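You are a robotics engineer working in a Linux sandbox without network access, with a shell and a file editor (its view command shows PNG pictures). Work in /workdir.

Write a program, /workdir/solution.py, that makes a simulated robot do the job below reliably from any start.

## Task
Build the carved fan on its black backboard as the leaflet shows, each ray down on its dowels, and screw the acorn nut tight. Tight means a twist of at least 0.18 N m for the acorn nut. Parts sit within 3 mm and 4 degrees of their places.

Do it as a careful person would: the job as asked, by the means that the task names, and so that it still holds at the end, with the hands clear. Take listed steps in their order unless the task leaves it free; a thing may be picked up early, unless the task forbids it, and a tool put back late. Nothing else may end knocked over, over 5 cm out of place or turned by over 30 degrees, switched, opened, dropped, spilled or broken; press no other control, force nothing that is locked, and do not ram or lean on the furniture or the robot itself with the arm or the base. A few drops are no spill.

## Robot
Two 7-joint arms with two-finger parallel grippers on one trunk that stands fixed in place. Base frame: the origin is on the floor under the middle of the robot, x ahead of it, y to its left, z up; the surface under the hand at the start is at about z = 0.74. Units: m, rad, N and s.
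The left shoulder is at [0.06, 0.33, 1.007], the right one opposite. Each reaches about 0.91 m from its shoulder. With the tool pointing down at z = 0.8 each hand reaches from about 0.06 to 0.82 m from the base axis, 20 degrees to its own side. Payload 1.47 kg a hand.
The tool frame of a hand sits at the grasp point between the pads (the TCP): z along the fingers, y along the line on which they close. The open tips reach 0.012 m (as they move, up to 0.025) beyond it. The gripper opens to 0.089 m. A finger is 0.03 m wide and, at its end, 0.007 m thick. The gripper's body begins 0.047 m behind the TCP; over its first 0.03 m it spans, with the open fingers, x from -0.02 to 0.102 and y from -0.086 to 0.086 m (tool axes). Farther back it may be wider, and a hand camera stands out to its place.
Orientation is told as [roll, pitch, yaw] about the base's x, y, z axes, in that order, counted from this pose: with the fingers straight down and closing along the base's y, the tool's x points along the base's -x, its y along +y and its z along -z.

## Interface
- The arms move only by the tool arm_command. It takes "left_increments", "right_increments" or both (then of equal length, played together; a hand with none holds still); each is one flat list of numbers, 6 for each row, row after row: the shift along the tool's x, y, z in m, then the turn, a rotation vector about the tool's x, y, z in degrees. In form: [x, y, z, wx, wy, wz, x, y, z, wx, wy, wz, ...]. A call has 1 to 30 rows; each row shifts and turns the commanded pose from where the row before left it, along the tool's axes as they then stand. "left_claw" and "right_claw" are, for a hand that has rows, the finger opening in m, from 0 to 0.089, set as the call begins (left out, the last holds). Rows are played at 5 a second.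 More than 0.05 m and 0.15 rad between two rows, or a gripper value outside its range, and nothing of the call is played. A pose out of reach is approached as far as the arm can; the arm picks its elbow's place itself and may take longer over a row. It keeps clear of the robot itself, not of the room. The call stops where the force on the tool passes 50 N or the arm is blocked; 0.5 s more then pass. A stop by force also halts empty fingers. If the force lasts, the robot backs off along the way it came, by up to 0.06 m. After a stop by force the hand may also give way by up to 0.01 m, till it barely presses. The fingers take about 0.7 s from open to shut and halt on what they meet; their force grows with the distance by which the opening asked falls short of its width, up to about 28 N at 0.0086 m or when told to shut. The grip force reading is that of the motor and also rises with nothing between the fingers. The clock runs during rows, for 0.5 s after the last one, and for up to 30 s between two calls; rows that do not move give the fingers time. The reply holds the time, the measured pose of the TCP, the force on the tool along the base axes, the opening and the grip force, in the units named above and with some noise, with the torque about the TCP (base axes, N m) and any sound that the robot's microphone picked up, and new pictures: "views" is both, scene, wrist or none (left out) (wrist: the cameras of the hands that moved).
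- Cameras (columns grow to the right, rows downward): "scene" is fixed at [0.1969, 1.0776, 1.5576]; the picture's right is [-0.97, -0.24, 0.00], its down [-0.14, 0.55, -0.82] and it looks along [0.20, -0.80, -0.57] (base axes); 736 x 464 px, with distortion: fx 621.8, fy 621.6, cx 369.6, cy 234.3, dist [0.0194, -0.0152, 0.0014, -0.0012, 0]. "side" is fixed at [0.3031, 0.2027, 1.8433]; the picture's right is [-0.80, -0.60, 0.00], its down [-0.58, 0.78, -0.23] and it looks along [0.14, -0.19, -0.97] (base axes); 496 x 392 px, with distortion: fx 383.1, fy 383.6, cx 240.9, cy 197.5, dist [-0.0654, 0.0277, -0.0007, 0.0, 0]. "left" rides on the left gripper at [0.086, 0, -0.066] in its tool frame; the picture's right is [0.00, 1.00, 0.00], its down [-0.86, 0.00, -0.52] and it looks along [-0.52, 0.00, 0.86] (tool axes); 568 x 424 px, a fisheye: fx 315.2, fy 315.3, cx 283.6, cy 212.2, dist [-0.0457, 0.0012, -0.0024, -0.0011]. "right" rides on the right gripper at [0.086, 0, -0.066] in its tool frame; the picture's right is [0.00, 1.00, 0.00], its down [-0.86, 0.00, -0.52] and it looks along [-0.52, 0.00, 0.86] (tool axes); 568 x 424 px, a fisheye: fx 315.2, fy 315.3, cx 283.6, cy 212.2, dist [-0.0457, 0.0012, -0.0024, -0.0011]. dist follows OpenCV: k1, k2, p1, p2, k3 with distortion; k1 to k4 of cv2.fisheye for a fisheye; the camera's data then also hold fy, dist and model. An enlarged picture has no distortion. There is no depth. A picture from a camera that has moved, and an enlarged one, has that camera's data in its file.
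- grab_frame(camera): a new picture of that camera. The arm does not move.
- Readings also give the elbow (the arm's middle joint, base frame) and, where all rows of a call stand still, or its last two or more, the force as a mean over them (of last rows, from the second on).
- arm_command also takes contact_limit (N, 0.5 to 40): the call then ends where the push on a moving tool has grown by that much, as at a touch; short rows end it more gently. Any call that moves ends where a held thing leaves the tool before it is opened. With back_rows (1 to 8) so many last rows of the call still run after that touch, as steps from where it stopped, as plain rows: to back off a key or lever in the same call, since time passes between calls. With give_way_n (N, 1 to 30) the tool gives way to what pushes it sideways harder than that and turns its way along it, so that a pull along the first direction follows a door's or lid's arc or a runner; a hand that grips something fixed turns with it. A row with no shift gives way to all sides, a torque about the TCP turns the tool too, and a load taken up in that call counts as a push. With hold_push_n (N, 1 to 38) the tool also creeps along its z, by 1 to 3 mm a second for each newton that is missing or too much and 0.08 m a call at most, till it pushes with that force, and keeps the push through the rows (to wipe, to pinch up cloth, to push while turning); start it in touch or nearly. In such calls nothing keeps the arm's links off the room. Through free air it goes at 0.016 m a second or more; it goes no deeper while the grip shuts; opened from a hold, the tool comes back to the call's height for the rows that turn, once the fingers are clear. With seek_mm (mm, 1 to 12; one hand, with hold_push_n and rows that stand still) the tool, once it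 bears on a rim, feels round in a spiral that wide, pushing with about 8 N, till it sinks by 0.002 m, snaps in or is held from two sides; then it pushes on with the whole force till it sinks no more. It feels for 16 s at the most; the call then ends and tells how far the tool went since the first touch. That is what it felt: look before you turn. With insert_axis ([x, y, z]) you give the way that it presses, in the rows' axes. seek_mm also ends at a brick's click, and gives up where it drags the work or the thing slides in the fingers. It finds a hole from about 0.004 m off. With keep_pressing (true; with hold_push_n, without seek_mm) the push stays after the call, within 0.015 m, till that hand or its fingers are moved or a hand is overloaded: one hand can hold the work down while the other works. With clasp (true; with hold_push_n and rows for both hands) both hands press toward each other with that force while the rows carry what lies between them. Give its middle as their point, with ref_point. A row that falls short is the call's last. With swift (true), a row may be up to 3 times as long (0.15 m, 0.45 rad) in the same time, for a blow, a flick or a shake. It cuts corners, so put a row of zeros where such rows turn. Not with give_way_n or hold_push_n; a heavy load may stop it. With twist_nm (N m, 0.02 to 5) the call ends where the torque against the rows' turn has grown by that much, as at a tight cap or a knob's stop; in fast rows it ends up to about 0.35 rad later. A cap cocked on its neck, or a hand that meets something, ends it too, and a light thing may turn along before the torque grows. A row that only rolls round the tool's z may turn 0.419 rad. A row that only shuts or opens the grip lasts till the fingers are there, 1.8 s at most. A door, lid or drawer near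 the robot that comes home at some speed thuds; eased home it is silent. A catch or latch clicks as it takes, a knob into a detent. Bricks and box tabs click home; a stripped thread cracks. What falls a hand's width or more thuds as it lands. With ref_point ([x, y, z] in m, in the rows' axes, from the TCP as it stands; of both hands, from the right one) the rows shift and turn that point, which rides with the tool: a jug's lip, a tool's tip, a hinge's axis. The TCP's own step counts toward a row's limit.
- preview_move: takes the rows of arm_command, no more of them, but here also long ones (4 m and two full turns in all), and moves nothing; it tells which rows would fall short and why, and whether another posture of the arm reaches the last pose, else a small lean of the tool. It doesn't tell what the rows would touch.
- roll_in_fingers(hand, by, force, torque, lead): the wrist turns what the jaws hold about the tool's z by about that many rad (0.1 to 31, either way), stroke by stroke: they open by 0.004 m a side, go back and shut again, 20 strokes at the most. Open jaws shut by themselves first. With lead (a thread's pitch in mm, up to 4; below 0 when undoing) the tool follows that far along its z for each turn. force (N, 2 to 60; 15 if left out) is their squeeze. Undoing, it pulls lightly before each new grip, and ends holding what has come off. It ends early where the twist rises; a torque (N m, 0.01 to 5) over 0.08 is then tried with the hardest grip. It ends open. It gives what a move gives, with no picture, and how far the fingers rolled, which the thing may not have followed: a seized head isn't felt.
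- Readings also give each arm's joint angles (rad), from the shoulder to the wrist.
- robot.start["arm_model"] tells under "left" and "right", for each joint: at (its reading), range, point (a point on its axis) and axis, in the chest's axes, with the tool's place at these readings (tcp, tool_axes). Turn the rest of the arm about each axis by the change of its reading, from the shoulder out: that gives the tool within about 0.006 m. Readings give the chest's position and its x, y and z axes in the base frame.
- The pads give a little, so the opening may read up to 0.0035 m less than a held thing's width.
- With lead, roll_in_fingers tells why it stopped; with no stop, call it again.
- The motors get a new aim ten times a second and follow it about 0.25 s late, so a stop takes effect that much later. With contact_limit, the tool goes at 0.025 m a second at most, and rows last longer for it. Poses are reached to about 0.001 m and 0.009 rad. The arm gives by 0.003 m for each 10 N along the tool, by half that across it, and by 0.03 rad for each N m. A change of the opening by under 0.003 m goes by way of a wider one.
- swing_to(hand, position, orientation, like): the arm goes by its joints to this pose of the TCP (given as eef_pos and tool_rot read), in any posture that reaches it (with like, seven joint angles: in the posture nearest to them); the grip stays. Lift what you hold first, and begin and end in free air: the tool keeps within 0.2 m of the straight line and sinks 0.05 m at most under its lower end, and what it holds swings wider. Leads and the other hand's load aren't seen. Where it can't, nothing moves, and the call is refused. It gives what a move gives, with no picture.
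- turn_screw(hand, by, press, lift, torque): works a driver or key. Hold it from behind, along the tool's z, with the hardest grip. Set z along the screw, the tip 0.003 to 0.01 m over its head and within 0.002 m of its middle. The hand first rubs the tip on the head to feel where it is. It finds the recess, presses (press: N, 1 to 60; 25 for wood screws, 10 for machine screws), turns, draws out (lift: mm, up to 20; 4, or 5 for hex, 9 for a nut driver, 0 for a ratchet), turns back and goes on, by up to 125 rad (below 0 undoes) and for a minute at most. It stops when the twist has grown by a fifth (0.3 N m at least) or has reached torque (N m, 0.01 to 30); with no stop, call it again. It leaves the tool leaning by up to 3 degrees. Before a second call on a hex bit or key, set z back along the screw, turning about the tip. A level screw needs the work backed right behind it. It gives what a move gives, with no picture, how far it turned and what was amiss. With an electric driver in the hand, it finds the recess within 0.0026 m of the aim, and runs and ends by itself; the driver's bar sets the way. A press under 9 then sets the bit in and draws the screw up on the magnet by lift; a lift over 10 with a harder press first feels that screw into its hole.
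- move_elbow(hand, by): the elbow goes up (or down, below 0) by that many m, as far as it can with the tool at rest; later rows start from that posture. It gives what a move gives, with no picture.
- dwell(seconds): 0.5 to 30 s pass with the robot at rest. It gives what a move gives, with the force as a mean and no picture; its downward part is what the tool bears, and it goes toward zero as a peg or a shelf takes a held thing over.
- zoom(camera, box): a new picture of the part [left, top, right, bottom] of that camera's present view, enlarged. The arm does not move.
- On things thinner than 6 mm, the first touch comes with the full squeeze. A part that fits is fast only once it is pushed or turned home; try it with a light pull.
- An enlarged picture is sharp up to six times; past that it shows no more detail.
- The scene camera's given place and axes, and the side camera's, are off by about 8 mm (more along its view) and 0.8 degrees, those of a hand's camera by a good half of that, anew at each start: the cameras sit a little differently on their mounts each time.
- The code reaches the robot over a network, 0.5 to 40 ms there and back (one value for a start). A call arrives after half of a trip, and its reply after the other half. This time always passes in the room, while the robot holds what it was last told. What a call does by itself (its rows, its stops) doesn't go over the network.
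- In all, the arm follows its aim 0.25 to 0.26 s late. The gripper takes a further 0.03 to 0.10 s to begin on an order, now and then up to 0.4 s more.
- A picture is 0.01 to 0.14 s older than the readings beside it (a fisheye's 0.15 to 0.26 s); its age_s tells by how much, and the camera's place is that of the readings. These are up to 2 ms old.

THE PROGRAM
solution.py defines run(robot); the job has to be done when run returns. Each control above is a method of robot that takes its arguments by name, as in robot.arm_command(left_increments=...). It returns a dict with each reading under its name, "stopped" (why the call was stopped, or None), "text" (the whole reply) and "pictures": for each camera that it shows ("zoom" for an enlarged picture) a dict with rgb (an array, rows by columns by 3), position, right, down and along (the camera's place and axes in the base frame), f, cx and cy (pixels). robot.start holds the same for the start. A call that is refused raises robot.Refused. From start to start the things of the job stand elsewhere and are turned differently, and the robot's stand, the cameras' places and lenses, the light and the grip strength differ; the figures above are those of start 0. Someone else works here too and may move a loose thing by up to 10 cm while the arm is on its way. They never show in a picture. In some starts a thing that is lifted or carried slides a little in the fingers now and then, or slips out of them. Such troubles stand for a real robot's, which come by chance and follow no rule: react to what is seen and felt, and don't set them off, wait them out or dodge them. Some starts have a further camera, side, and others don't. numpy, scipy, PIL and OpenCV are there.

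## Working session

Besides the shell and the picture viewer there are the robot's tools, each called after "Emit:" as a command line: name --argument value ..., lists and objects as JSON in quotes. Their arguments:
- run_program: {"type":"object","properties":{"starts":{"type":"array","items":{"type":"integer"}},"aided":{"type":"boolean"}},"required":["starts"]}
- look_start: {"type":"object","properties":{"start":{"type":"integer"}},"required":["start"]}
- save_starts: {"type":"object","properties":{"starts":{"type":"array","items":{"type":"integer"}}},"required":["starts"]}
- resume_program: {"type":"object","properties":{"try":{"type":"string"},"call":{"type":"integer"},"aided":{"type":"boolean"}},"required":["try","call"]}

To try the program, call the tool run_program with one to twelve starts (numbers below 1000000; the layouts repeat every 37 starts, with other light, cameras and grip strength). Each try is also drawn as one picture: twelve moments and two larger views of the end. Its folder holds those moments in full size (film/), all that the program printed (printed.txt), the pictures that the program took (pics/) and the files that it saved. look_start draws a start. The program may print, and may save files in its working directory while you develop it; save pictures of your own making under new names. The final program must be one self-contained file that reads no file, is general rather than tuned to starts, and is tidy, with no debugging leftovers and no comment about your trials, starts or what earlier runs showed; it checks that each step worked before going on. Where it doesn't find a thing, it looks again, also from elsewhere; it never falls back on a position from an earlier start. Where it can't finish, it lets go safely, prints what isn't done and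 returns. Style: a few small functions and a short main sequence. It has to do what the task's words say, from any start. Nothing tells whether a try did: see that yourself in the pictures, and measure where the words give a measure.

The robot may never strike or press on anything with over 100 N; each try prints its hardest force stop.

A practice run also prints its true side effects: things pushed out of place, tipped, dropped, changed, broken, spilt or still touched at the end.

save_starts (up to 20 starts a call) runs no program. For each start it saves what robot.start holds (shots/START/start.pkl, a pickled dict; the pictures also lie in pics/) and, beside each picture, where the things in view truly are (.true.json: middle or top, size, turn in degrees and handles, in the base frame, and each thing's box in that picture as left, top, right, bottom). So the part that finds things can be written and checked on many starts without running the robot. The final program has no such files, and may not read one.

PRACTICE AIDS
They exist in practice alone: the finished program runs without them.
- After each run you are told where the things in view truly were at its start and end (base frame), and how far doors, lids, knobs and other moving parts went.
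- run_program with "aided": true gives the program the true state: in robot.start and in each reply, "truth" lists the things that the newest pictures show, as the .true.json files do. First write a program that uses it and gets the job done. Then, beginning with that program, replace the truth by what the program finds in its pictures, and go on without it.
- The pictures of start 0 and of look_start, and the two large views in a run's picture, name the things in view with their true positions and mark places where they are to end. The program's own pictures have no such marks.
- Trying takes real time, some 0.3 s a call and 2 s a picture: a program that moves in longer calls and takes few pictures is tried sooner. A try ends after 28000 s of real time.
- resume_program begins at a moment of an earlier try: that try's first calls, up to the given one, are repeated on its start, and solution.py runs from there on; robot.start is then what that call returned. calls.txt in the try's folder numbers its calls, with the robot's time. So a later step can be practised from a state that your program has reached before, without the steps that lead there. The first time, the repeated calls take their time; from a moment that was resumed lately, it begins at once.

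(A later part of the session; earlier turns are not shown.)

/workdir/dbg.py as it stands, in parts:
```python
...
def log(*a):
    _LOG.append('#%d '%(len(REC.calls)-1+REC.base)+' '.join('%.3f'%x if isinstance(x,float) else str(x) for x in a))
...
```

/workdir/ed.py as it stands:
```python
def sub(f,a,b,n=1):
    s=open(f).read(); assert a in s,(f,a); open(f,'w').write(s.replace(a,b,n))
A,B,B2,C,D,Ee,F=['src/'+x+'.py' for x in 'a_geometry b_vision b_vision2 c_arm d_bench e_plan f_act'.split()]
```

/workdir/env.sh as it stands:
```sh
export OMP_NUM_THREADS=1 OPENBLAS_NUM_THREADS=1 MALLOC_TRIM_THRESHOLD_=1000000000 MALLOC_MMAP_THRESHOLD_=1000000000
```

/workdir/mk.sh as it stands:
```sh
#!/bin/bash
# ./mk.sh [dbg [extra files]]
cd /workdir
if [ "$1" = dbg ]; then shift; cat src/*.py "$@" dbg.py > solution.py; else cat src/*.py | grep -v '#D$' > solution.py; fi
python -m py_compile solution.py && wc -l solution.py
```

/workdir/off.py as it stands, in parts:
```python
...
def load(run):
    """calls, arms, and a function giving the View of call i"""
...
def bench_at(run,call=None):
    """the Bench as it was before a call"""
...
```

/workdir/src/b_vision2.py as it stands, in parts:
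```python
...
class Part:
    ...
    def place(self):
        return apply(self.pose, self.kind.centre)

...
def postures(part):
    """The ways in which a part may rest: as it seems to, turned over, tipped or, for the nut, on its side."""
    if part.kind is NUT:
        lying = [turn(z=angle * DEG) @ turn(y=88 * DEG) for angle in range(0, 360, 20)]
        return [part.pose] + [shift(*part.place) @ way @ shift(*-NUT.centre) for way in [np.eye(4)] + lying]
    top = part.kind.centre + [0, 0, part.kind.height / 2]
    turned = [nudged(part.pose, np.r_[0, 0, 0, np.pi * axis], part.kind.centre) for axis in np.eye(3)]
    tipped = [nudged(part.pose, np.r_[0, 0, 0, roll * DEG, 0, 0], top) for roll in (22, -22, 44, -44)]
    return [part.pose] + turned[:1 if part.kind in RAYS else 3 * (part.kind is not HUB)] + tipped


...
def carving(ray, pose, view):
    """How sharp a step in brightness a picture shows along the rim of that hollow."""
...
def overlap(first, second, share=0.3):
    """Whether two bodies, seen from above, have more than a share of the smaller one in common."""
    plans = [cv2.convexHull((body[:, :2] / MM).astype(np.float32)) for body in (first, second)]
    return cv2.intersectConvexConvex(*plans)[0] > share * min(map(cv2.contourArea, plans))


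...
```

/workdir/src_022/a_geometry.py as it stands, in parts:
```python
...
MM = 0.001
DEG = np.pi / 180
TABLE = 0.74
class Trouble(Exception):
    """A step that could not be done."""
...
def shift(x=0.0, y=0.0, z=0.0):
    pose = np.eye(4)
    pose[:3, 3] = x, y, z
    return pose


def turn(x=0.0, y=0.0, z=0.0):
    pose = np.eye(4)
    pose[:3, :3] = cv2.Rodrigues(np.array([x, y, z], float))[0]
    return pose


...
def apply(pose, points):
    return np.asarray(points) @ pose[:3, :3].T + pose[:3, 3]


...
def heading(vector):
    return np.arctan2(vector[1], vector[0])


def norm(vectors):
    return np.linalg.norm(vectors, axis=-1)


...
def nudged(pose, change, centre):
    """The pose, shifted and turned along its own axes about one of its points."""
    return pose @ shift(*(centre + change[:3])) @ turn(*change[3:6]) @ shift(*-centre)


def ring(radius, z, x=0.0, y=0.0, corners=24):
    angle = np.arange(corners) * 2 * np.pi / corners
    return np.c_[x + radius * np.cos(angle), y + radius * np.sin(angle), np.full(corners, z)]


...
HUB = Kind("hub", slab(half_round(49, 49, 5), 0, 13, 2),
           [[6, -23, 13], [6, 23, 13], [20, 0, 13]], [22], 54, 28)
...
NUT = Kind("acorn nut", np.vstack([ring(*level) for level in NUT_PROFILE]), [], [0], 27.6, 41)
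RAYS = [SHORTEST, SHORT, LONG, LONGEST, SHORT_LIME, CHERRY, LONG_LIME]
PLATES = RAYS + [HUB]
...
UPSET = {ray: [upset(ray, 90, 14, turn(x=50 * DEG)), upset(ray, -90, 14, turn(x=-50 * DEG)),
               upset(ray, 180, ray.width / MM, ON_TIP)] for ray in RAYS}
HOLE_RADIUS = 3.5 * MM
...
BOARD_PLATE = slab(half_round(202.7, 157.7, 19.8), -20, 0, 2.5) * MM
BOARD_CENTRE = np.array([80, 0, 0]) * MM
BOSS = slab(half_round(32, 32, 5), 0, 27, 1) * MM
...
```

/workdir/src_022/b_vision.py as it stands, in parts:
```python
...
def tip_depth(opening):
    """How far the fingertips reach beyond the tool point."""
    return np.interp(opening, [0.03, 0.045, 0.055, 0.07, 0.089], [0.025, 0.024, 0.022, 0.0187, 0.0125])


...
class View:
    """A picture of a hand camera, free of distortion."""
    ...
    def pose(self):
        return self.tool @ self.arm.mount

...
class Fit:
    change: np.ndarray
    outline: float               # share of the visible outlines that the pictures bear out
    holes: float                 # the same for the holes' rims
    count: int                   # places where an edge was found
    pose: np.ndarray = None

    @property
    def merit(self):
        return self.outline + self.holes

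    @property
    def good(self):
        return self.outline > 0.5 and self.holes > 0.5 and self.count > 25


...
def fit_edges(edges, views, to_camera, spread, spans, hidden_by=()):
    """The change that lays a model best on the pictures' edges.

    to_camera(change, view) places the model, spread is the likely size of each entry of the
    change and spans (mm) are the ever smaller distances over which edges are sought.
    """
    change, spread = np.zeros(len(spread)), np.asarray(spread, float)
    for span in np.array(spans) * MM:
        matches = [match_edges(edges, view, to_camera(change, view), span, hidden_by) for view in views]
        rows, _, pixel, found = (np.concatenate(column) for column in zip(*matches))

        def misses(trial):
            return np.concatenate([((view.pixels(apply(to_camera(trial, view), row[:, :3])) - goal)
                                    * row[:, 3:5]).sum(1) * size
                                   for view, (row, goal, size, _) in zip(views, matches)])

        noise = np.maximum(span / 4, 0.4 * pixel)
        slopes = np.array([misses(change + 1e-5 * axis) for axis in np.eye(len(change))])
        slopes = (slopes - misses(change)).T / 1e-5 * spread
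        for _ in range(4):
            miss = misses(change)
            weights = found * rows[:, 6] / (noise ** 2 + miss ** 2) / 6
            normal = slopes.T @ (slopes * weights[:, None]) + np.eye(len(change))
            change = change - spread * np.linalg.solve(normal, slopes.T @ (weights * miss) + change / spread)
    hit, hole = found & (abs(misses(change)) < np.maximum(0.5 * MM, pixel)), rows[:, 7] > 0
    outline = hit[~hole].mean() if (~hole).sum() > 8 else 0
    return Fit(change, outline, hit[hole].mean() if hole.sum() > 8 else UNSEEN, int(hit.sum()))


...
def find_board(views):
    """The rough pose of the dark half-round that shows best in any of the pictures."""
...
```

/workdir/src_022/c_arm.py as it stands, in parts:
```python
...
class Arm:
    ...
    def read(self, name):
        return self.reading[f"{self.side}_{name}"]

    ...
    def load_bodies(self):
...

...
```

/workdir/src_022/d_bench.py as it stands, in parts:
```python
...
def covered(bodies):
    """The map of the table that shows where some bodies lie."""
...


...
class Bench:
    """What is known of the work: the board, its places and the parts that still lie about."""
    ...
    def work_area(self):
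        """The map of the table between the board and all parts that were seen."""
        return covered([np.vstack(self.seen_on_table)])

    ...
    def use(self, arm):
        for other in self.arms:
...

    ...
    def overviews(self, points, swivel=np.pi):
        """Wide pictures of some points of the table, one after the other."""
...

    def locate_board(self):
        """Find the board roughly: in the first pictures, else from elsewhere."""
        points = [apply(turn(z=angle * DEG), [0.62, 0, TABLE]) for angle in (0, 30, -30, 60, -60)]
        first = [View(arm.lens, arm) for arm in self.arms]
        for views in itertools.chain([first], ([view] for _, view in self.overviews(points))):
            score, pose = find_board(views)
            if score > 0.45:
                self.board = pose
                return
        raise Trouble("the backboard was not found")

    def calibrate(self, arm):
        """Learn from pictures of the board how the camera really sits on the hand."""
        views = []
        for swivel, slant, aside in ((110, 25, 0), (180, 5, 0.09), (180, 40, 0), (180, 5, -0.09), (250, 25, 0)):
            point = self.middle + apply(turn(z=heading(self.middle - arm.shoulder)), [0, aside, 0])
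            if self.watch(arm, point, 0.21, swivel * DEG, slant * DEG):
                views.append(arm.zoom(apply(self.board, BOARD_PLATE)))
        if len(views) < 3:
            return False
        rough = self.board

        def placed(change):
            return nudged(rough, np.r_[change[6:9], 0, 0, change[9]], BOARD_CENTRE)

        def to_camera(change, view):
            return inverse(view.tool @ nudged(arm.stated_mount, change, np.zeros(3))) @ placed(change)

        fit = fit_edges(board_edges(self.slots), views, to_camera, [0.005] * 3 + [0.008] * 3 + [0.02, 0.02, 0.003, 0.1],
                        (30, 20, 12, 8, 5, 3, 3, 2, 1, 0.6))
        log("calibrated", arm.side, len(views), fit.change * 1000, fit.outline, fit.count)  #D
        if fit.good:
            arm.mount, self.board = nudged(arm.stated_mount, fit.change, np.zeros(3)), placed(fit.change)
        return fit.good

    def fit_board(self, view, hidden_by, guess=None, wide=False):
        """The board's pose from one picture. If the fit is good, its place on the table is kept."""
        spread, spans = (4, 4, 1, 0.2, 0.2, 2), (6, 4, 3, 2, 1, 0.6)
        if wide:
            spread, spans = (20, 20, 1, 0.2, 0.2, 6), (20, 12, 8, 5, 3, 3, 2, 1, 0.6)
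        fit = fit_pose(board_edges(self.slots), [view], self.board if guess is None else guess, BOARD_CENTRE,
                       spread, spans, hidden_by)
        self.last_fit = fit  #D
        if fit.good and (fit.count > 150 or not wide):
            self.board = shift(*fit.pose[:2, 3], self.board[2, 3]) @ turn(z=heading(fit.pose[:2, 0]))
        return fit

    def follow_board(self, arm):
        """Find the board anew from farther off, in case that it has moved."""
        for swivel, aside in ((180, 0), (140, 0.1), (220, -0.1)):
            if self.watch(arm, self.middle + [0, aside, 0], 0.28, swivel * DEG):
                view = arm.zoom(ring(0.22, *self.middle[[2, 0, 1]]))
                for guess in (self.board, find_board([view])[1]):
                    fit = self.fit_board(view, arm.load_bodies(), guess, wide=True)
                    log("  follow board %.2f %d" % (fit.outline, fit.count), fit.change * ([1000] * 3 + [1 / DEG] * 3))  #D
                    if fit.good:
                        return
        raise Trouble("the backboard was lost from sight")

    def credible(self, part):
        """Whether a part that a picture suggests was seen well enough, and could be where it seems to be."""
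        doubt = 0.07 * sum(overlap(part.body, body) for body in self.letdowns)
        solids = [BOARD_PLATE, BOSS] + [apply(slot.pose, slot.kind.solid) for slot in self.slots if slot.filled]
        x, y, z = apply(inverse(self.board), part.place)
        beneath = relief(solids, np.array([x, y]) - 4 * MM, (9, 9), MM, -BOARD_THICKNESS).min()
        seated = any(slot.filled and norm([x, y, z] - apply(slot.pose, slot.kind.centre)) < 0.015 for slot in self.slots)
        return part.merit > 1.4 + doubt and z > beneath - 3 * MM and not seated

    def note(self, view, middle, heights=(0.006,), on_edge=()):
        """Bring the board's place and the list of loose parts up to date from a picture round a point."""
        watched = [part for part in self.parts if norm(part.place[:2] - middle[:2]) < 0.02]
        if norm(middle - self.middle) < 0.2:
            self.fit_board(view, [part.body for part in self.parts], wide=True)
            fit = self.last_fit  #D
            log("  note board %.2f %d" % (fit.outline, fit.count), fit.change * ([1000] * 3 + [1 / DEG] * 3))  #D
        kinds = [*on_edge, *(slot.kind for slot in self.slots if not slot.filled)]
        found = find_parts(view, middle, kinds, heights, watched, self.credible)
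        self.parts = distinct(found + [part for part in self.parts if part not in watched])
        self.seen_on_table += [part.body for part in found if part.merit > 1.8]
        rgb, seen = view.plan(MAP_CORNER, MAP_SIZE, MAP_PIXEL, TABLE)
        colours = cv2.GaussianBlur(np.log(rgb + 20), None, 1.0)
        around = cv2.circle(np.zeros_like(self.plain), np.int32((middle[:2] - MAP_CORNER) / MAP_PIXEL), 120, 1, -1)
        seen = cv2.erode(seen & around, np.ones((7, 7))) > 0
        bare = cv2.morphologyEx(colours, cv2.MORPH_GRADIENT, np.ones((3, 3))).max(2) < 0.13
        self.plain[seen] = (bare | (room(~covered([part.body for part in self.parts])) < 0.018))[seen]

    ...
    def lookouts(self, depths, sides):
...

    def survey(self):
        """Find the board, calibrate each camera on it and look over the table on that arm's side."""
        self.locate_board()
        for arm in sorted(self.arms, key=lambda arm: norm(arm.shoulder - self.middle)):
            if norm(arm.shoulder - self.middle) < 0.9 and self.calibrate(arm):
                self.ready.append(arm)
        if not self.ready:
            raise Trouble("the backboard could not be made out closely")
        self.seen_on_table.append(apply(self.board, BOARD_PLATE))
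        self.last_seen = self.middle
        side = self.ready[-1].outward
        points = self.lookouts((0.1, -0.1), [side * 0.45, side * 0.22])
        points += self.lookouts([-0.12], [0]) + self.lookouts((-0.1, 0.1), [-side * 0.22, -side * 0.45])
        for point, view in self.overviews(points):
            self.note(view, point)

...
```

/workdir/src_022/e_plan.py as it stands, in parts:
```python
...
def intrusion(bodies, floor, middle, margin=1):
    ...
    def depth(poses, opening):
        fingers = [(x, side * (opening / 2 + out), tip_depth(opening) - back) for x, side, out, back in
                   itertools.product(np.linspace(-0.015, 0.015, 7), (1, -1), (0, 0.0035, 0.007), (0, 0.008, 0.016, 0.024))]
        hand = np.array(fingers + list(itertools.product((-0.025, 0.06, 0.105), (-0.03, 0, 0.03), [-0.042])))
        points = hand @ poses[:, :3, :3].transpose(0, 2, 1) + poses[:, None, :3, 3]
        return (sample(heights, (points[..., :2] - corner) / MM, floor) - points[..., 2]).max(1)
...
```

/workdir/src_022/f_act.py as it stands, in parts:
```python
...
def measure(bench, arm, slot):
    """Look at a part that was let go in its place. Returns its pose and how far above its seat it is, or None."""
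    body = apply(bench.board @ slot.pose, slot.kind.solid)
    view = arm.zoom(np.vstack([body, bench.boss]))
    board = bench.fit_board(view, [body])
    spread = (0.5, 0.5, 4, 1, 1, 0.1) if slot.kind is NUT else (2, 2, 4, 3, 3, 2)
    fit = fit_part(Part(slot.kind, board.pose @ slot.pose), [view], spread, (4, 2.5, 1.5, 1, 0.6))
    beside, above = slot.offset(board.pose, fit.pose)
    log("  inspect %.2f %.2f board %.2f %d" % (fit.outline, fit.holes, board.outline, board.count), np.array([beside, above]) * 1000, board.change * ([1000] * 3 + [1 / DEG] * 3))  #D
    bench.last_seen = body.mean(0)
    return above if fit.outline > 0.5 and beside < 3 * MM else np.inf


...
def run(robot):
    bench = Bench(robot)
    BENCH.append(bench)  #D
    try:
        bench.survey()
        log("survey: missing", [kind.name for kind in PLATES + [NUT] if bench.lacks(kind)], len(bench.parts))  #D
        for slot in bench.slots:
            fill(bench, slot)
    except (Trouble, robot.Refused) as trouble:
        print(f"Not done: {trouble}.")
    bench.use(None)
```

View /workdir/v/a.png

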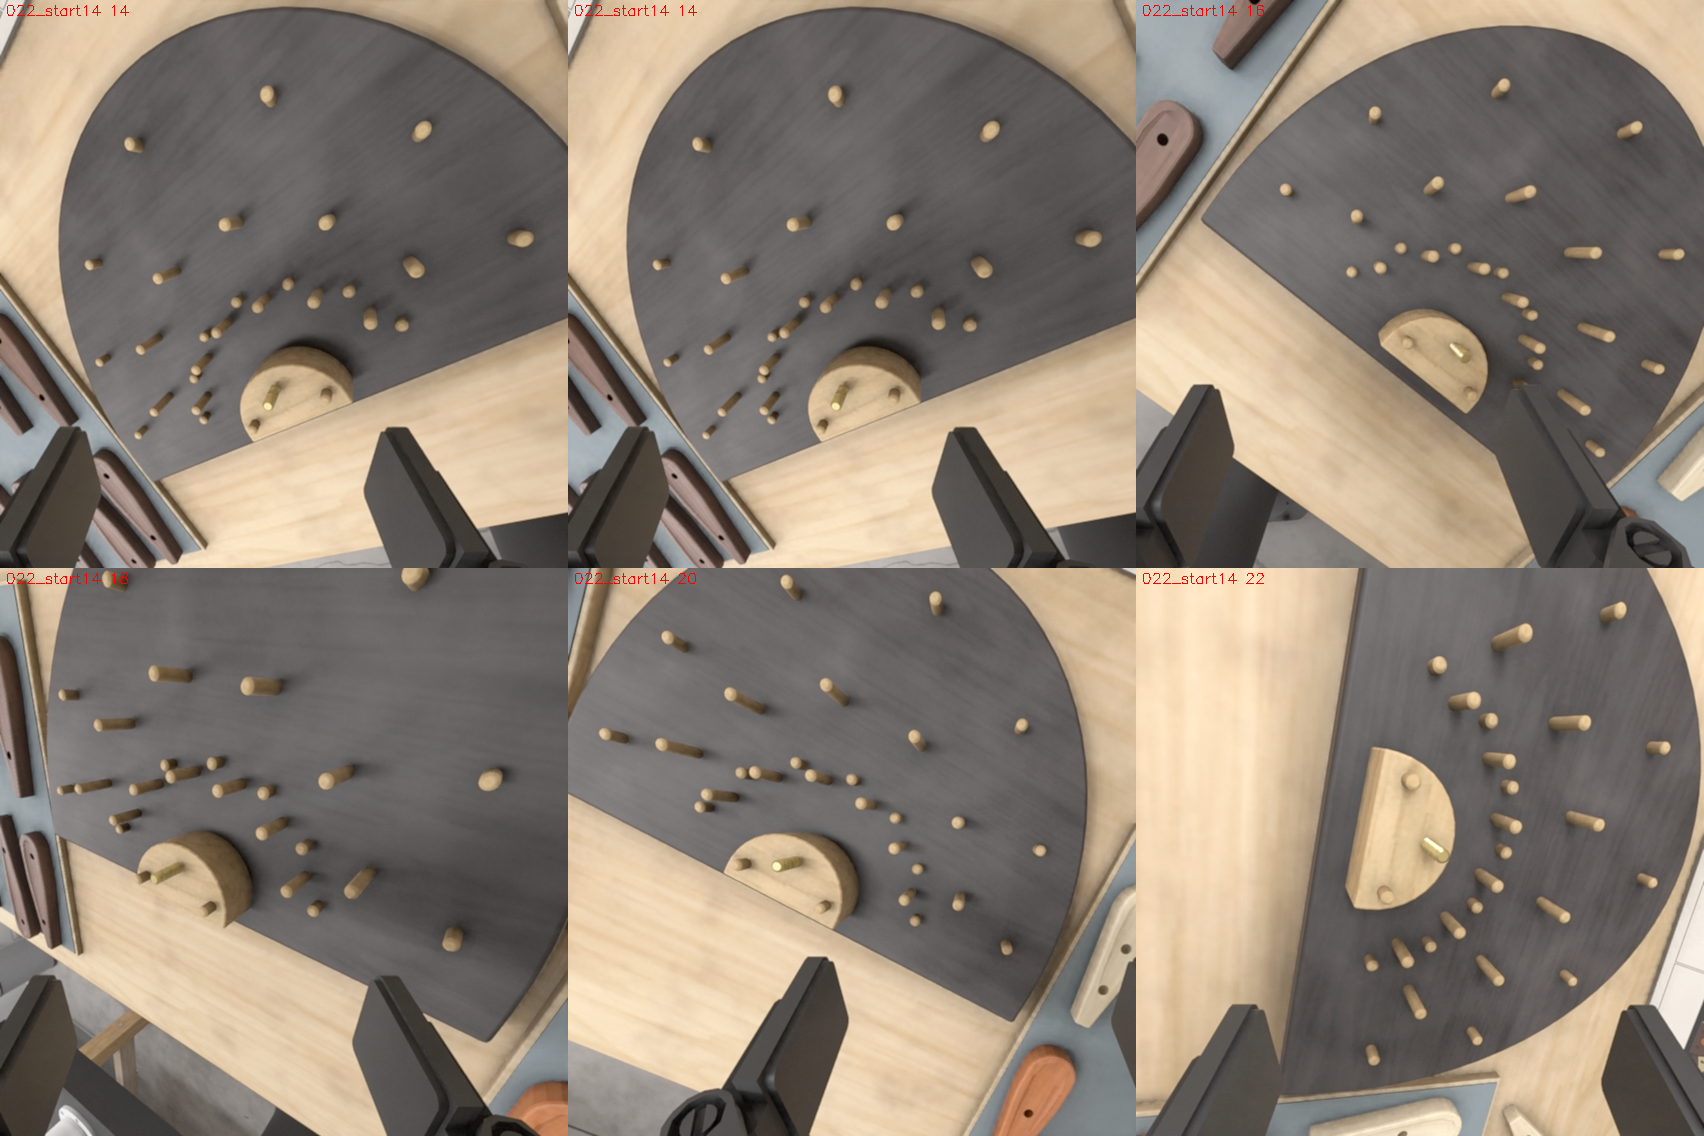

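```bash
cd /workdir && . env.sh && cat > t_mv.py <<'E'
exec(open('off.py').read())
b,C,view=bench_at('022_start14',12)
b0=b.board.copy()
for i in (3,5,7,9,11,14,16,18,20,22,34,42,54,56):
    v=view(i); b.board=b0.copy()
    s,g=find_board([v])
    f=b.fit_board(v,[],g,wide=True)
    f0=b.fit_board(v,[],b0,wide=True)
    print(i,'score %.2f'%s,'guess',g[:2,3]*1000,'fit %.2f %d'%(f.outline,f.count),f.pose[:3,3]*1000,'%.1f'%(heading(f.pose[:2,0])/DEG),'| from old %.2f'%f0.outline, 'tool z %.3f'%v.tool[2,3], C[i-1][2]['right_wrist_force'])
E
python t_mv.py; cat runs/022_start14/printed.txt | cut -c1-300
```

```text
3 score 0.52 guess [616.57  75.15] fit 0.91 512 [618.16  79.8  758.99] 0.0 | from old 0.91 tool z 0.882 [-0.3, 0.1, 0.2]
5 score 0.47 guess [619.18  78.38] fit 0.92 561 [618.15  79.92 758.83] -0.0 | from old 0.92 tool z 0.887 [0.1, -0.4, 0.2]
7 score 0.30 guess [612.49  64.53] fit 0.86 500 [618.09  79.71 758.95] 0.1 | from old 0.86 tool z 0.874 [0.2, 0.3, 0.7]
9 score 0.38 guess [615.41  77.05] fit 0.88 526 [618.06  79.79 758.88] 0.0 | from old 0.88 tool z 0.888 [0.0, -0.1, 0.2]
11 score 0.52 guess [617.33  85.33] fit 0.92 533 [618.15  79.92 758.96] -0.1 | from old 0.91 tool z 0.883 [1.3, 0.2, 1.0]
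14 score 0.45 guess [611.7   74.53] fit 0.91 551 [617.13  80.27 756.61] 0.0 | from old 0.91 tool z 0.881 [-0.9, 0.3, 0.2]
16 score 0.43 guess [616.    79.97] fit 0.97 574 [619.83  78.95 756.84] -0.1 | from old 0.97 tool z 0.876 [0.6, -1.2, -1.1]
18 score 0.30 guess [309.68 171.82] fit 0.11 34 [302.47 160.38 760.09] 51.6 | from old 0.07 tool z 0.864 [-0.3, 0.9, -0.1]
20 score 0.40 guess [659.8  74.3] fit 0.89 593 [664.19  77.9  756.68] -3.6 | from old 0.05 tool z 0.877 [0.2, -0.5, -0.3]
22 score 0.53 guess [660.9   81.57] fit 0.94 573 [666.36  79.38 757.66] -3.6 | from old 0.06 tool z 0.881 [0.3, 0.5, 0.5]
34 score 0.44 guess [662.59  76.8 ] fit 0.81 441 [663.67  78.78 759.2 ] -3.3 | from old 0.10 tool z 0.950 [-0.3, 0.7, 0.3]
42 score 0.25 guess [664.66  85.55] fit 0.92 134 [661.7   78.29 758.08] -3.8 | from old 0.13 tool z 0.885 [-0.2, -0.3, -0.8]
54 score 0.49 guess [664.96  83.58] fit 0.89 557 [663.59  78.84 759.25] -3.4 | from old 0.08 tool z 0.949 [0.5, 0.2, 0.2]
56 score 0.19 guess [815.82 163.16] fit 0.08 11 [811.97 161.96 760.12] -116.6 | from old 0.08 tool z 0.896 [-0.4, -1.0, 0.0]
the short lime ray could not be set in its place
real 4017 cpu 1536
```

```bash
cd /workdir && . env.sh && grep -h calibrated runs/01[4-9]*/log.txt runs/02*/log.txt | awk '{print $(NF-1)}' | sort -n | tr '\n' ' '; echo; grep -h "follow board" runs/0[12]*/log.txt | head -20; cat > t_nb.py <<'E'
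exec(open('off.py').read())
rows=[]
for run in sys.argv[1:]:
    C,arms,view,_=load(run); S=pickle.load(open(f'runs/{run}/states.pkl','rb'))
    K={k.name:k for k in PLATES+[NUT]}; K.update({k.name+n:u for k in RAYS for n,u in zip(('/edge','/edge2','/down'),UPSET[k])})
    b=Bench(arms['left'].robot); b.arms=list(arms.values())
    for i,(n,k,r) in enumerate(C):
        if n in('zoom','grab_frame') and i>22 and i in S and not any(S[i]['loads']):
            st=S[i]; b.board=st['board']
            for s,f in zip(b.slots,st['filled']): s.filled=f
            v=view(i)
            if v.opening<0.085: continue
            ax=v.pose[:3,2]; hit=v.pose[:3,3]+ax*(TABLE-v.pose[2,3])/ax[2]
            d=norm(hit-b.middle)
            f=b.fit_board(v,[Part(K[n],p).body for n,p,m in st['parts']],wide=True)
            sc=find_board([v]) if n=='grab_frame' and i<45 else (0,None)
            rows.append((run,i,n,d,f.outline,f.count,sc[0],norm((sc[1]-st['board'])[:2,3]) if sc[1] is not None else -1))
pickle.dump(rows,open('nb.pkl','wb'))
for r in rows:
    if r[4]<0.5 and r[5]>0: print('LOW %s %d %s d=%.2f outline %.2f visible %d'%(*r[:5],r[5]/max(r[4],1e-3)))
for r in rows:
    if r[6]>0.25: print('%s %d d=%.2f score %.2f err %.0f'%(r[0],r[1],r[3],r[6],r[7]*1000))
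print(len(rows))
E
timeout 550 python t_nb.py 018_start30 018_start10 018_start2 018_start7 022_start3
```

```text
0.408 0.868 0.869 0.870 0.876 0.878 0.878 0.881 0.883 0.885 0.886 0.889 0.889 0.891 0.893 0.894 0.896 0.899 0.900 0.901 0.902 0.903 0.903 0.905 0.905 0.906 0.906 0.906 0.908 0.910 0.910 0.910 0.911 0.911 0.913 0.913 0.914 0.915 0.915 0.915 0.916 0.916 0.917 0.918 0.919 0.919 0.923 0.924 0.924 0.925 0.926 0.927 0.929 0.930 0.930 0.932 0.932 0.932 0.933 0.933 0.934 0.934 0.936 0.939 0.944 0.945 0.946 0.946 0.948 0.950 0.953 0.954 
#439   follow board 0.82 550 [ 0.   0.1  0.2  0.  -0.   0. ]
#190   follow board 0.84 906 [ 0.   0.3 -0.4 -0.1 -0.1  0. ]
#195   follow board 0.86 928 [-0.2  0.1 -0.1 -0.1 -0.1  0. ]
#200   follow board 0.86 922 [-0.  -0.2 -0.2 -0.1 -0.1  0. ]
#205   follow board 0.85 915 [ 0.1  0.1 -0.4 -0.1 -0.1 -0. ]
#210   follow board 0.86 922 [ 0.1 -0.1 -0.2 -0.1 -0.1  0. ]
#292   follow board 0.11 66 [-0.1  0.3 -0.   0.  -0.   4. ]
#292   follow board 0.71 546 [ 0.3 -1.5 -0.8 -0.  -0.1 -0.4]
#200   follow board 0.89 797 [-0.2 -0.  -1.3 -0.1 -0.   0.1]
#205   follow board 0.88 784 [ 0.  -0.1 -0.8 -0.1 -0.1  0. ]
#210   follow board 0.89 790 [-0.1 -0.  -1.1 -0.1 -0.  -0. ]
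#215   follow board 0.89 788 [ 0.1  0.2 -1.1 -0.1 -0.1  0. ]
#220   follow board 0.89 787 [ 0.1 -0.2 -1.1 -0.1 -0.1 -0. ]
#225   follow board 0.88 784 [ 0.1  0.  -1.1 -0.1 -0.1 -0. ]
#230   follow board 0.90 793 [-0.2  0.2 -1.  -0.1 -0.1  0. ]
#902   follow board 0.69 927 [-1.6  1.4 -1.1  0.  -0.1 -1.1]
#938   follow board 0.68 963 [-0.6 -0.1 -0.7  0.1 -0.1  0.2]
#946   follow board 0.68 960 [-0.4 -0.3 -1.1  0.  -0.  -0.2]
#982   follow board 0.69 897 [-2.   2.1 -1.   0.1 -0.  -1.7]
#987   follow board 0.68 915 [ 0.1 -0.1 -1.   0.  -0.1 -0. ]
LOW 018_start30 24 grab_frame d=0.44 outline 0.29 visible 312
LOW 018_start30 26 grab_frame d=0.46 outline 0.43 visible 185
LOW 018_start30 89 zoom d=0.06 outline 0.20 visible 565
LOW 018_start30 281 zoom d=0.09 outline 0.47 visible 607
LOW 018_start10 28 grab_frame d=0.41 outline 0.00 visible 4000
LOW 018_start10 69 zoom d=0.31 outline 0.00 visible 1000
LOW 018_start10 187 zoom d=0.25 outline 0.00 visible 8000
LOW 018_start10 279 zoom d=0.09 outline 0.46 visible 619
LOW 018_start2 24 grab_frame d=0.44 outline 0.35 visible 443
LOW 018_start2 44 zoom d=0.27 outline 0.00 visible 2000
LOW 018_start2 284 zoom d=0.09 outline 0.49 visible 597
LOW 018_start7 45 grab_frame d=0.44 outline 0.32 visible 349
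LOW 018_start7 309 zoom d=0.09 outline 0.45 visible 601
LOW 022_start3 28 grab_frame d=0.44 outline 0.35 visible 303
LOW 022_start3 136 zoom d=0.07 outline 0.23 visible 562
LOW 022_start3 205 zoom d=0.33 outline 0.00 visible 3000
LOW 022_start3 409 zoom d=0.31 outline 0.20 visible 58
LOW 022_start3 425 zoom d=0.34 outline 0.00 visible 2000
LOW 022_start3 653 zoom d=0.40 outline 0.08 visible 59
LOW 022_start3 669 zoom d=0.32 outline 0.22 visible 9
LOW 022_start3 714 zoom d=0.06 outline 0.48 visible 565
LOW 022_start3 744 zoom d=0.23 outline 0.39 visible 194
018_start30 28 d=0.23 score 0.42 err 9
018_start30 30 d=0.29 score 0.25 err 8
018_start30 34 d=0.17 score 0.37 err 3
018_start30 36 d=0.29 score 0.37 err 1
018_start30 38 d=0.23 score 0.73 err 7
018_start30 40 d=0.46 score 0.32 err 14
018_start30 42 d=0.44 score 0.29 err 67
018_start10 24 d=0.22 score 0.51 err 8
018_start10 26 d=0.19 score 0.43 err 11
018_start2 28 d=0.24 score 0.42 err 4
018_start2 30 d=0.29 score 0.26 err 8
018_start2 34 d=0.18 score 0.30 err 3
018_start2 36 d=0.29 score 0.34 err 6
018_start2 38 d=0.24 score 0.65 err 7
018_start2 40 d=0.46 score 0.31 err 16
018_start2 42 d=0.44 score 0.29 err 23
018_start7 26 d=0.44 score 0.31 err 17
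018_start7 28 d=0.47 score 0.27 err 22
018_start7 30 d=0.23 score 0.71 err 5
018_start7 32 d=0.28 score 0.37 err 4
018_start7 35 d=0.18 score 0.51 err 5
018_start7 39 d=0.29 score 0.31 err 6
018_start7 41 d=0.23 score 0.46 err 10
018_start7 43 d=0.46 score 0.25 err 19
022_start3 32 d=0.23 score 0.48 err 8
022_start3 34 d=0.28 score 0.25 err 6
022_start3 37 d=0.18 score 0.43 err 4
022_start3 39 d=0.28 score 0.44 err 4
022_start3 41 d=0.23 score 0.73 err 7
022_start3 43 d=0.46 score 0.31 err 13
272
```

```bash
cd /workdir && . env.sh && grep -n -A1 -B3 "^#8[89] \|^#281 " runs/018_start30/log.txt | cut -c1-200; grep -n -B3 "^#136 " runs/022_start3/log.txt | cut -c1-200; cat > e1.py <<'E'
exec(open('ed.py').read())
sub(B,'''    count: int                   # places where an edge was found
''','''    count: int                   # places where an edge was found
    missed: int                  # and where none was
''')
sub(B,'''UNSEEN, int(hit.sum()))''','''UNSEEN, hit.sum(), (~hit).sum())''')
sub(D,'''return covered([np.vstack(self.seen_on_table)])''','''return covered([np.vstack([apply(self.board, BOARD_PLATE), *self.seen_on_table])])''')
sub(D,'''    def locate_board(self):
        """Find the board roughly: in the first pictures, else from elsewhere."""
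        points = [apply(turn(z=angle * DEG), [0.62, 0, TABLE]) for angle in (0, 30, -30, 60, -60)]
        first = [View(arm.lens, arm) for arm in self.arms]
        for views in itertools.chain([first], ([view] for _, view in self.overviews(points))):
            score, pose = find_board(views)
            if score > 0.45:
''','''    def locate_board(self, first):
        """Find the board roughly: in some first pictures, else from elsewhere."""
        points = [apply(turn(z=angle * DEG), [0.62, 0, TABLE]) for angle in (0, 30, -30, 60, -60)]
        for views in itertools.chain([first], ([view] for _, view in self.overviews(points))):
            score, pose = find_board(views)
            if score > 0.4:
''')
sub(D,'''    def calibrate(self, arm):
        """Learn from pictures of the board how the camera really sits on the hand."""''','''    def calibrate(self, arm, least):
        """Learn from pictures of the board how the camera really sits on the hand. Tells whether
        they bear out enough of its outlines; they don't if it was moved in between."""''')
sub(D,'''        if fit.good:
            arm.mount, self.board = nudged(arm.stated_mount, fit.change, np.zeros(3)), placed(fit.change)
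        return fit.good
''','''        if fit.outline > least:
            arm.mount, self.board = nudged(arm.stated_mount, fit.change, np.zeros(3)), placed(fit.change)
            self.ready.append(arm)
        return fit.outline > least
''')
sub(D,'''        self.last_fit = fit  #D
''','')
sub(D,'''                for guess in (self.board, find_board([view])[1]):
                    fit = self.fit_board(view, arm.load_bodies(), guess, wide=True)
                    log("  follow board %.2f %d" % (fit.outline, fit.count), fit.change * ([1000] * 3 + [1 / DEG] * 3))  #D
                    if fit.good:
                        return
        raise Trouble("the backboard was lost from sight")
''','''                for guess in (self.board, find_board([view])[1]):
                    fit = self.fit_board(view, arm.load_bodies(), guess, wide=True)
                    log("  follow board %.2f %d" % (fit.outline, fit.count), fit.change * ([1000] * 3 + [1 / DEG] * 3))  #D
                    if fit.good:
                        return
''')
sub(D,'''        if norm(middle - self.middle) < 0.2:
            self.fit_board(view, [part.body for part in self.parts], wide=True)
            fit = self.last_fit  #D
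            log("  note board %.2f %d" % (fit.outline, fit.count), fit.change * ([1000] * 3 + [1 / DEG] * 3))  #D
''','''        if norm(middle - self.middle) < 0.3:
            fit = self.fit_board(view, [part.body for part in self.parts], wide=True)
            log("  note board %.2f %d" % (fit.outline, fit.count), fit.change * ([1000] * 3 + [1 / DEG] * 3))  #D
            if fit.missed > max(100, 3 * fit.count):
                self.follow_board(view.arm)
''')
sub(D,'''        self.locate_board()
        for arm in sorted(self.arms, key=lambda arm: norm(arm.shoulder - self.middle)):
            if norm(arm.shoulder - self.middle) < 0.9 and self.calibrate(arm):
                self.ready.append(arm)
''','''        self.locate_board([View(arm.lens, arm) for arm in self.arms])
        for arm in sorted(self.arms, key=lambda arm: norm(arm.shoulder - self.middle)):
            for least in (0.8, 0.7, 0.5):
                if norm(arm.shoulder - self.middle) > 0.9 or self.calibrate(arm, least):
                    break
                self.locate_board([view for _, view in self.overviews(self.lookouts((0.05, -0.1), [0]))])
''')
sub(D,'''        self.seen_on_table.append(apply(self.board, BOARD_PLATE))
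''','')
E
python e1.py; cat x_drop.py
```

```text
33-#83    fouling -4.2 strain 0.00
34-#84    aim 0.73
35-#85   lowered [ 0.4  0.2 -0.5] [0.1 0.1 0.1] [-0.9, -0.3, 0.2] [0.0, 0.0, -0.02]
36:#89   inspect 1.00 1.00 board 0.83 431 [0.7 0. ] [ 0.2  0.1  1.   0.2 -0.1 -0. ]
37:#89 take short walnut ray -52 left [722.4 440.  752.2] cost 0.4 
38-#93   fit 0.97 1.00 [721.1 438.  755.2] tilt 8
--
161-#274    aim 1.14
162-#275    aim 1.35
163-#277   lowered [-0.1 -0.1  0.4] [-0.1 -0.1  0.3] [-0.3, -0.7, 0.2] [0.03, 0.03, -0.01]
164:#281   inspect 0.98 0.89 board 0.94 248 [0.4 1.4] [ 0.2  0.3 -0.4  0.  -0.1  0.1]
165:#281 take acorn nut 0.000 right [ 736.  -158.   752.5] cost 8.9 STAGE
166-#283  * swing_to right None {'t': 556.3}
66-#130    fouling -2.4 strain 0.00
67-#131    aim 0.81
68-#132   lowered [0.4 0.8 0.5] [ 0.  -0.   0.3] [0.5, -0.2, 0.5] [0.0, 0.03, 0.0]
69:#136   inspect 0.99 1.00 board 0.87 465 [0.8 0.5] [ 0.3 -0.2 -0.8 -0.1  0.   0. ]
70:#136 take short walnut ray -52 left [799.1 493.  753.4] cost 2.1  

def run(robot):
    bench=Bench(robot); BENCH.append(bench); bench.survey()
    rng=np.random.default_rng(int(abs(robot.start['left_eef_pos'][0]*1e4+robot.start['right_eef_pos'][1]*3e4)))
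    _seat=globals()['seat']; done=set()
    def st(b,arm,slot):
        if slot in done: return _seat(b,arm,slot)
        done.add(slot); goal=raised(seating(b.board,slot,arm)); first=raised(arm.aim); share=rng.uniform(0,.8)
        (l0,s0),(l1,s1)=arm.stance(first),arm.stance(goal)
        goal=arm.posed(first[:3,3]+share*(goal-first)[:3,3],l0+share*(l1-l0),s0+share*(s1-s0))
        arm.travel(goal); log('DROP',slot.kind.name,share,apply(inverse(b.board),apply(arm.pose@arm.load.pose,slot.kind.centre))*1000)
        arm.squeeze(slot.kind.width+.012); arm.squeeze(0); return False
    globals()['seat']=st
    _lo=Bench.lookouts
    Bench.lookouts=lambda s,d,si: sorted(_lo(s,d,si),key=lambda p:norm(p-s.last_seen))[:8]
    fails=0
    for slot in bench.slots[:14]+bench.slots[14:]:
        if slot.kind is NUT: globals()['screw']=lambda b,a,s:(setattr(a,'load',None),a.squeeze(.04),draw_back(a),True)[-1]
        try: fill(bench,slot)
        except Trouble as t:
            log('TROUBLE',t); print(t); fails+=1; slot.filled=True
            if fails==1: break
    bench.use(None)
```

```bash
cd /workdir && . env.sh && grep -n '' src/*.py | grep -v '#D$' | awk -F: '{l=length($0)-length($1)-length($2)-2; if (l>120) print l, $0}'; cat > unused.py <<'E'
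import ast,re,collections
s=''.join(l for f in sorted(__import__('glob').glob('src/*.py')) for l in open(f) if not l.rstrip().endswith('#D'))
t=ast.parse(s); names=collections.Counter(); defs=[]
for n in ast.walk(t):
    if isinstance(n,ast.Name) and isinstance(n.ctx,ast.Load): names[n.id]+=1
    if isinstance(n,ast.Attribute) and isinstance(n.ctx,ast.Load): names[n.attr]+=1
    if isinstance(n,(ast.FunctionDef,ast.ClassDef)): defs.append(n.name)
    if isinstance(n,ast.Name) and isinstance(n.ctx,ast.Store): defs.append(n.id)
    if isinstance(n,ast.Attribute) and isinstance(n.ctx,ast.Store): defs.append(n.attr)
    if isinstance(n,ast.alias): defs.append(n.asname or n.name)
print('unused',sorted({d for d in defs if not names[d]}))
for n in ast.walk(t):
    if isinstance(n,ast.FunctionDef):
        used={m.id for m in ast.walk(n) if isinstance(m,ast.Name) and isinstance(m.ctx,ast.Load)}
        st={m.id for m in ast.walk(n) if isinstance(m,ast.Name) and isinstance(m.ctx,ast.Store)}|{a.arg for a in n.args.args}
        if st-used-{'_','self'}: print(n.name,st-used-{'_','self'})
        if n.end_lineno-n.lineno>26: print('long',n.name,n.end_lineno-n.lineno)
E
python unused.py
```

```text
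124 src/b_vision.py:129:    rims = [rim for x, y, z in kind.upright.holes for rim in (ring(HOLE_RADIUS, z, x, y), ring(HOLE_RADIUS, 0, x, y)[::-1])]
125 src/b_vision2.py:120:    lines = np.linspace(corners[:-1], corners[1:], 19)[2:-2, :, None] + np.arange(-9, 10)[:, None] * across[:, None] * MM / 4
124 src/b_vision2.py:132:    carved = any(carving(ray, sides[front], view) > 0.21 for view, square in zip(views, squareness[front]) if square > 0.35)
121 src/d_bench.py:152:        seated = any(slot.filled and norm([x, y, z] - apply(slot.pose, slot.kind.centre)) < 0.015 for slot in self.slots)
122 src/e_plan.py:25:    spare = [x for x in np.arange(94 * MM, kind.solid[:, 0].max() - 3 * MM, 8 * MM) if abs(x - kind.grips).min() > 5 * MM]
123 src/e_plan.py:74:                   itertools.product(np.linspace(-0.015, 0.015, 7), (1, -1), (0, 0.0035, 0.007), (0, 0.008, 0.016, 0.024))]
122 src/f_act.py:23:    part = next((part for part in bench.parts if part.kind.upright is slot.kind and overlap(part.body, known.body)), None)
unused ['_', '__init__', '__post_init__', 'run']
```

```bash
cd /workdir && . env.sh && cat > e2.py <<'E'
exec(open('ed.py').read())
sub(B,'''    rims = [rim for x, y, z in kind.upright.holes for rim in (ring(HOLE_RADIUS, z, x, y), ring(HOLE_RADIUS, 0, x, y)[::-1])]
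''','''    rims = [rim for x, y, z in kind.upright.holes
            for rim in (ring(HOLE_RADIUS, z, x, y), ring(HOLE_RADIUS, 0, x, y)[::-1])]
''')
sub(B2,'''    lines = np.linspace(corners[:-1], corners[1:], 19)[2:-2, :, None] + np.arange(-9, 10)[:, None] * across[:, None] * MM / 4
''','''    offsets = np.arange(-9, 10)[:, None] * MM / 4
    lines = np.linspace(corners[:-1], corners[1:], 19)[2:-2, :, None] + offsets * across[:, None]
''')
sub(B2,'''    carved = any(carving(ray, sides[front], view) > 0.21 for view, square in zip(views, squareness[front]) if square > 0.35)
''','''    carved = any(carving(ray, sides[front], view) > 0.21
                 for view, square in zip(views, squareness[front]) if square > 0.35)
''')
sub(B2,'''    turned = [nudged(part.pose, np.r_[0, 0, 0, np.pi * axis], part.kind.centre) for axis in np.eye(3)]
''','''    axes = [] if part.kind is HUB else np.eye(3)[:1] if part.kind in RAYS else np.eye(3)
    turned = [nudged(part.pose, np.r_[0, 0, 0, np.pi * axis], part.kind.centre) for axis in axes]
''')
sub(B2,'''turned[:1 if part.kind in RAYS else 3 * (part.kind is not HUB)] + tipped''','''turned + tipped''')
sub(D,'''        solids = [BOARD_PLATE, BOSS] + [apply(slot.pose, slot.kind.solid) for slot in self.slots if slot.filled]
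''','''        filled = [slot for slot in self.slots if slot.filled]
        solids = [BOARD_PLATE, BOSS] + [apply(slot.pose, slot.kind.solid) for slot in filled]
''')
sub(D,'''seated = any(slot.filled and norm([x, y, z] - apply(slot.pose, slot.kind.centre)) < 0.015 for slot in self.slots)''','''seated = any(norm([x, y, z] - apply(slot.pose, slot.kind.centre)) < 0.015 for slot in filled)''')
sub(Ee,'''    spare = [x for x in np.arange(94 * MM, kind.solid[:, 0].max() - 3 * MM, 8 * MM) if abs(x - kind.grips).min() > 5 * MM]
''','''    spare = [x for x in np.arange(94 * MM, kind.solid[:, 0].max() - 3 * MM, 8 * MM)
             if abs(x - kind.grips).min() > 5 * MM]
''')
sub(Ee,'''        fingers = [(x, side * (opening / 2 + out), tip_depth(opening) - back) for x, side, out, back in
                   itertools.product(np.linspace(-0.015, 0.015, 7), (1, -1), (0, 0.0035, 0.007), (0, 0.008, 0.016, 0.024))]
''','''        grid = itertools.product(np.linspace(-0.015, 0.015, 7), (1, -1), (0, 0.0035, 0.007), (0, 0.008, 0.016, 0.024))
        fingers = [(x, side * (opening / 2 + out), tip_depth(opening) - back) for x, side, out, back in grid]
''')
sub(F,'''    part = next((part for part in bench.parts if part.kind.upright is slot.kind and overlap(part.body, known.body)), None)
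''','''    alike = [part for part in bench.parts if part.kind.upright is slot.kind]
    part = next((part for part in alike if overlap(part.body, known.body)), None)
''')
sub(F,'''"""Look at a part that was let go in its place. Returns its pose and how far above its seat it is, or None."""''','''"""Look at a part that was let go in its place. Returns how far above its seat it is; infinity if it isn't there."""''')
sub(F,'''        print(f"Not done: {trouble}.")
    bench.use(None)
''','''        missing = ", ".join(slot.kind.name for slot in bench.slots if not slot.filled)
        print(f"Stopped: {trouble}. Not in place: {missing}.")
    with suppress(robot.Refused):
        bench.use(None)
''')
E
python e2.py && cat > x_move.py <<'E'

_rng=np.random.default_rng(5)
def _jolt(b,p):
    if b.ready and _rng.random()<p:
        a=_rng.uniform(0,6.3); d=_rng.uniform(.02,.1); t=_rng.uniform(-12,12)
        b.board=shift(d*np.cos(a),d*np.sin(a))@nudged(b.board,np.r_[0,0,0,0,0,t*DEG],BOARD_CENTRE); log('JOLT',d*1000,t)
_take,_seat=take,seat
def take(b,s,a):
    if not a: _jolt(b,.25)
    return _take(b,s,a)
_done=set()
def seat(b,arm,s):
    if s not in _done: _jolt(b,.25)
    _done.add(s)
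    return _seat(b,arm,s)
E
./mk.sh dbg x_move.py; python unused.py; grep -n '' src/*.py | grep -v '#D$' | awk -F: '{l=length($0)-length($1)-length($2)-2; if (l>120) print l, $0}'; rm -rf src_023; cp -r src src_023
```

```text
1601 solution.py
unused ['_', '__init__', '__post_init__', 'run']
```

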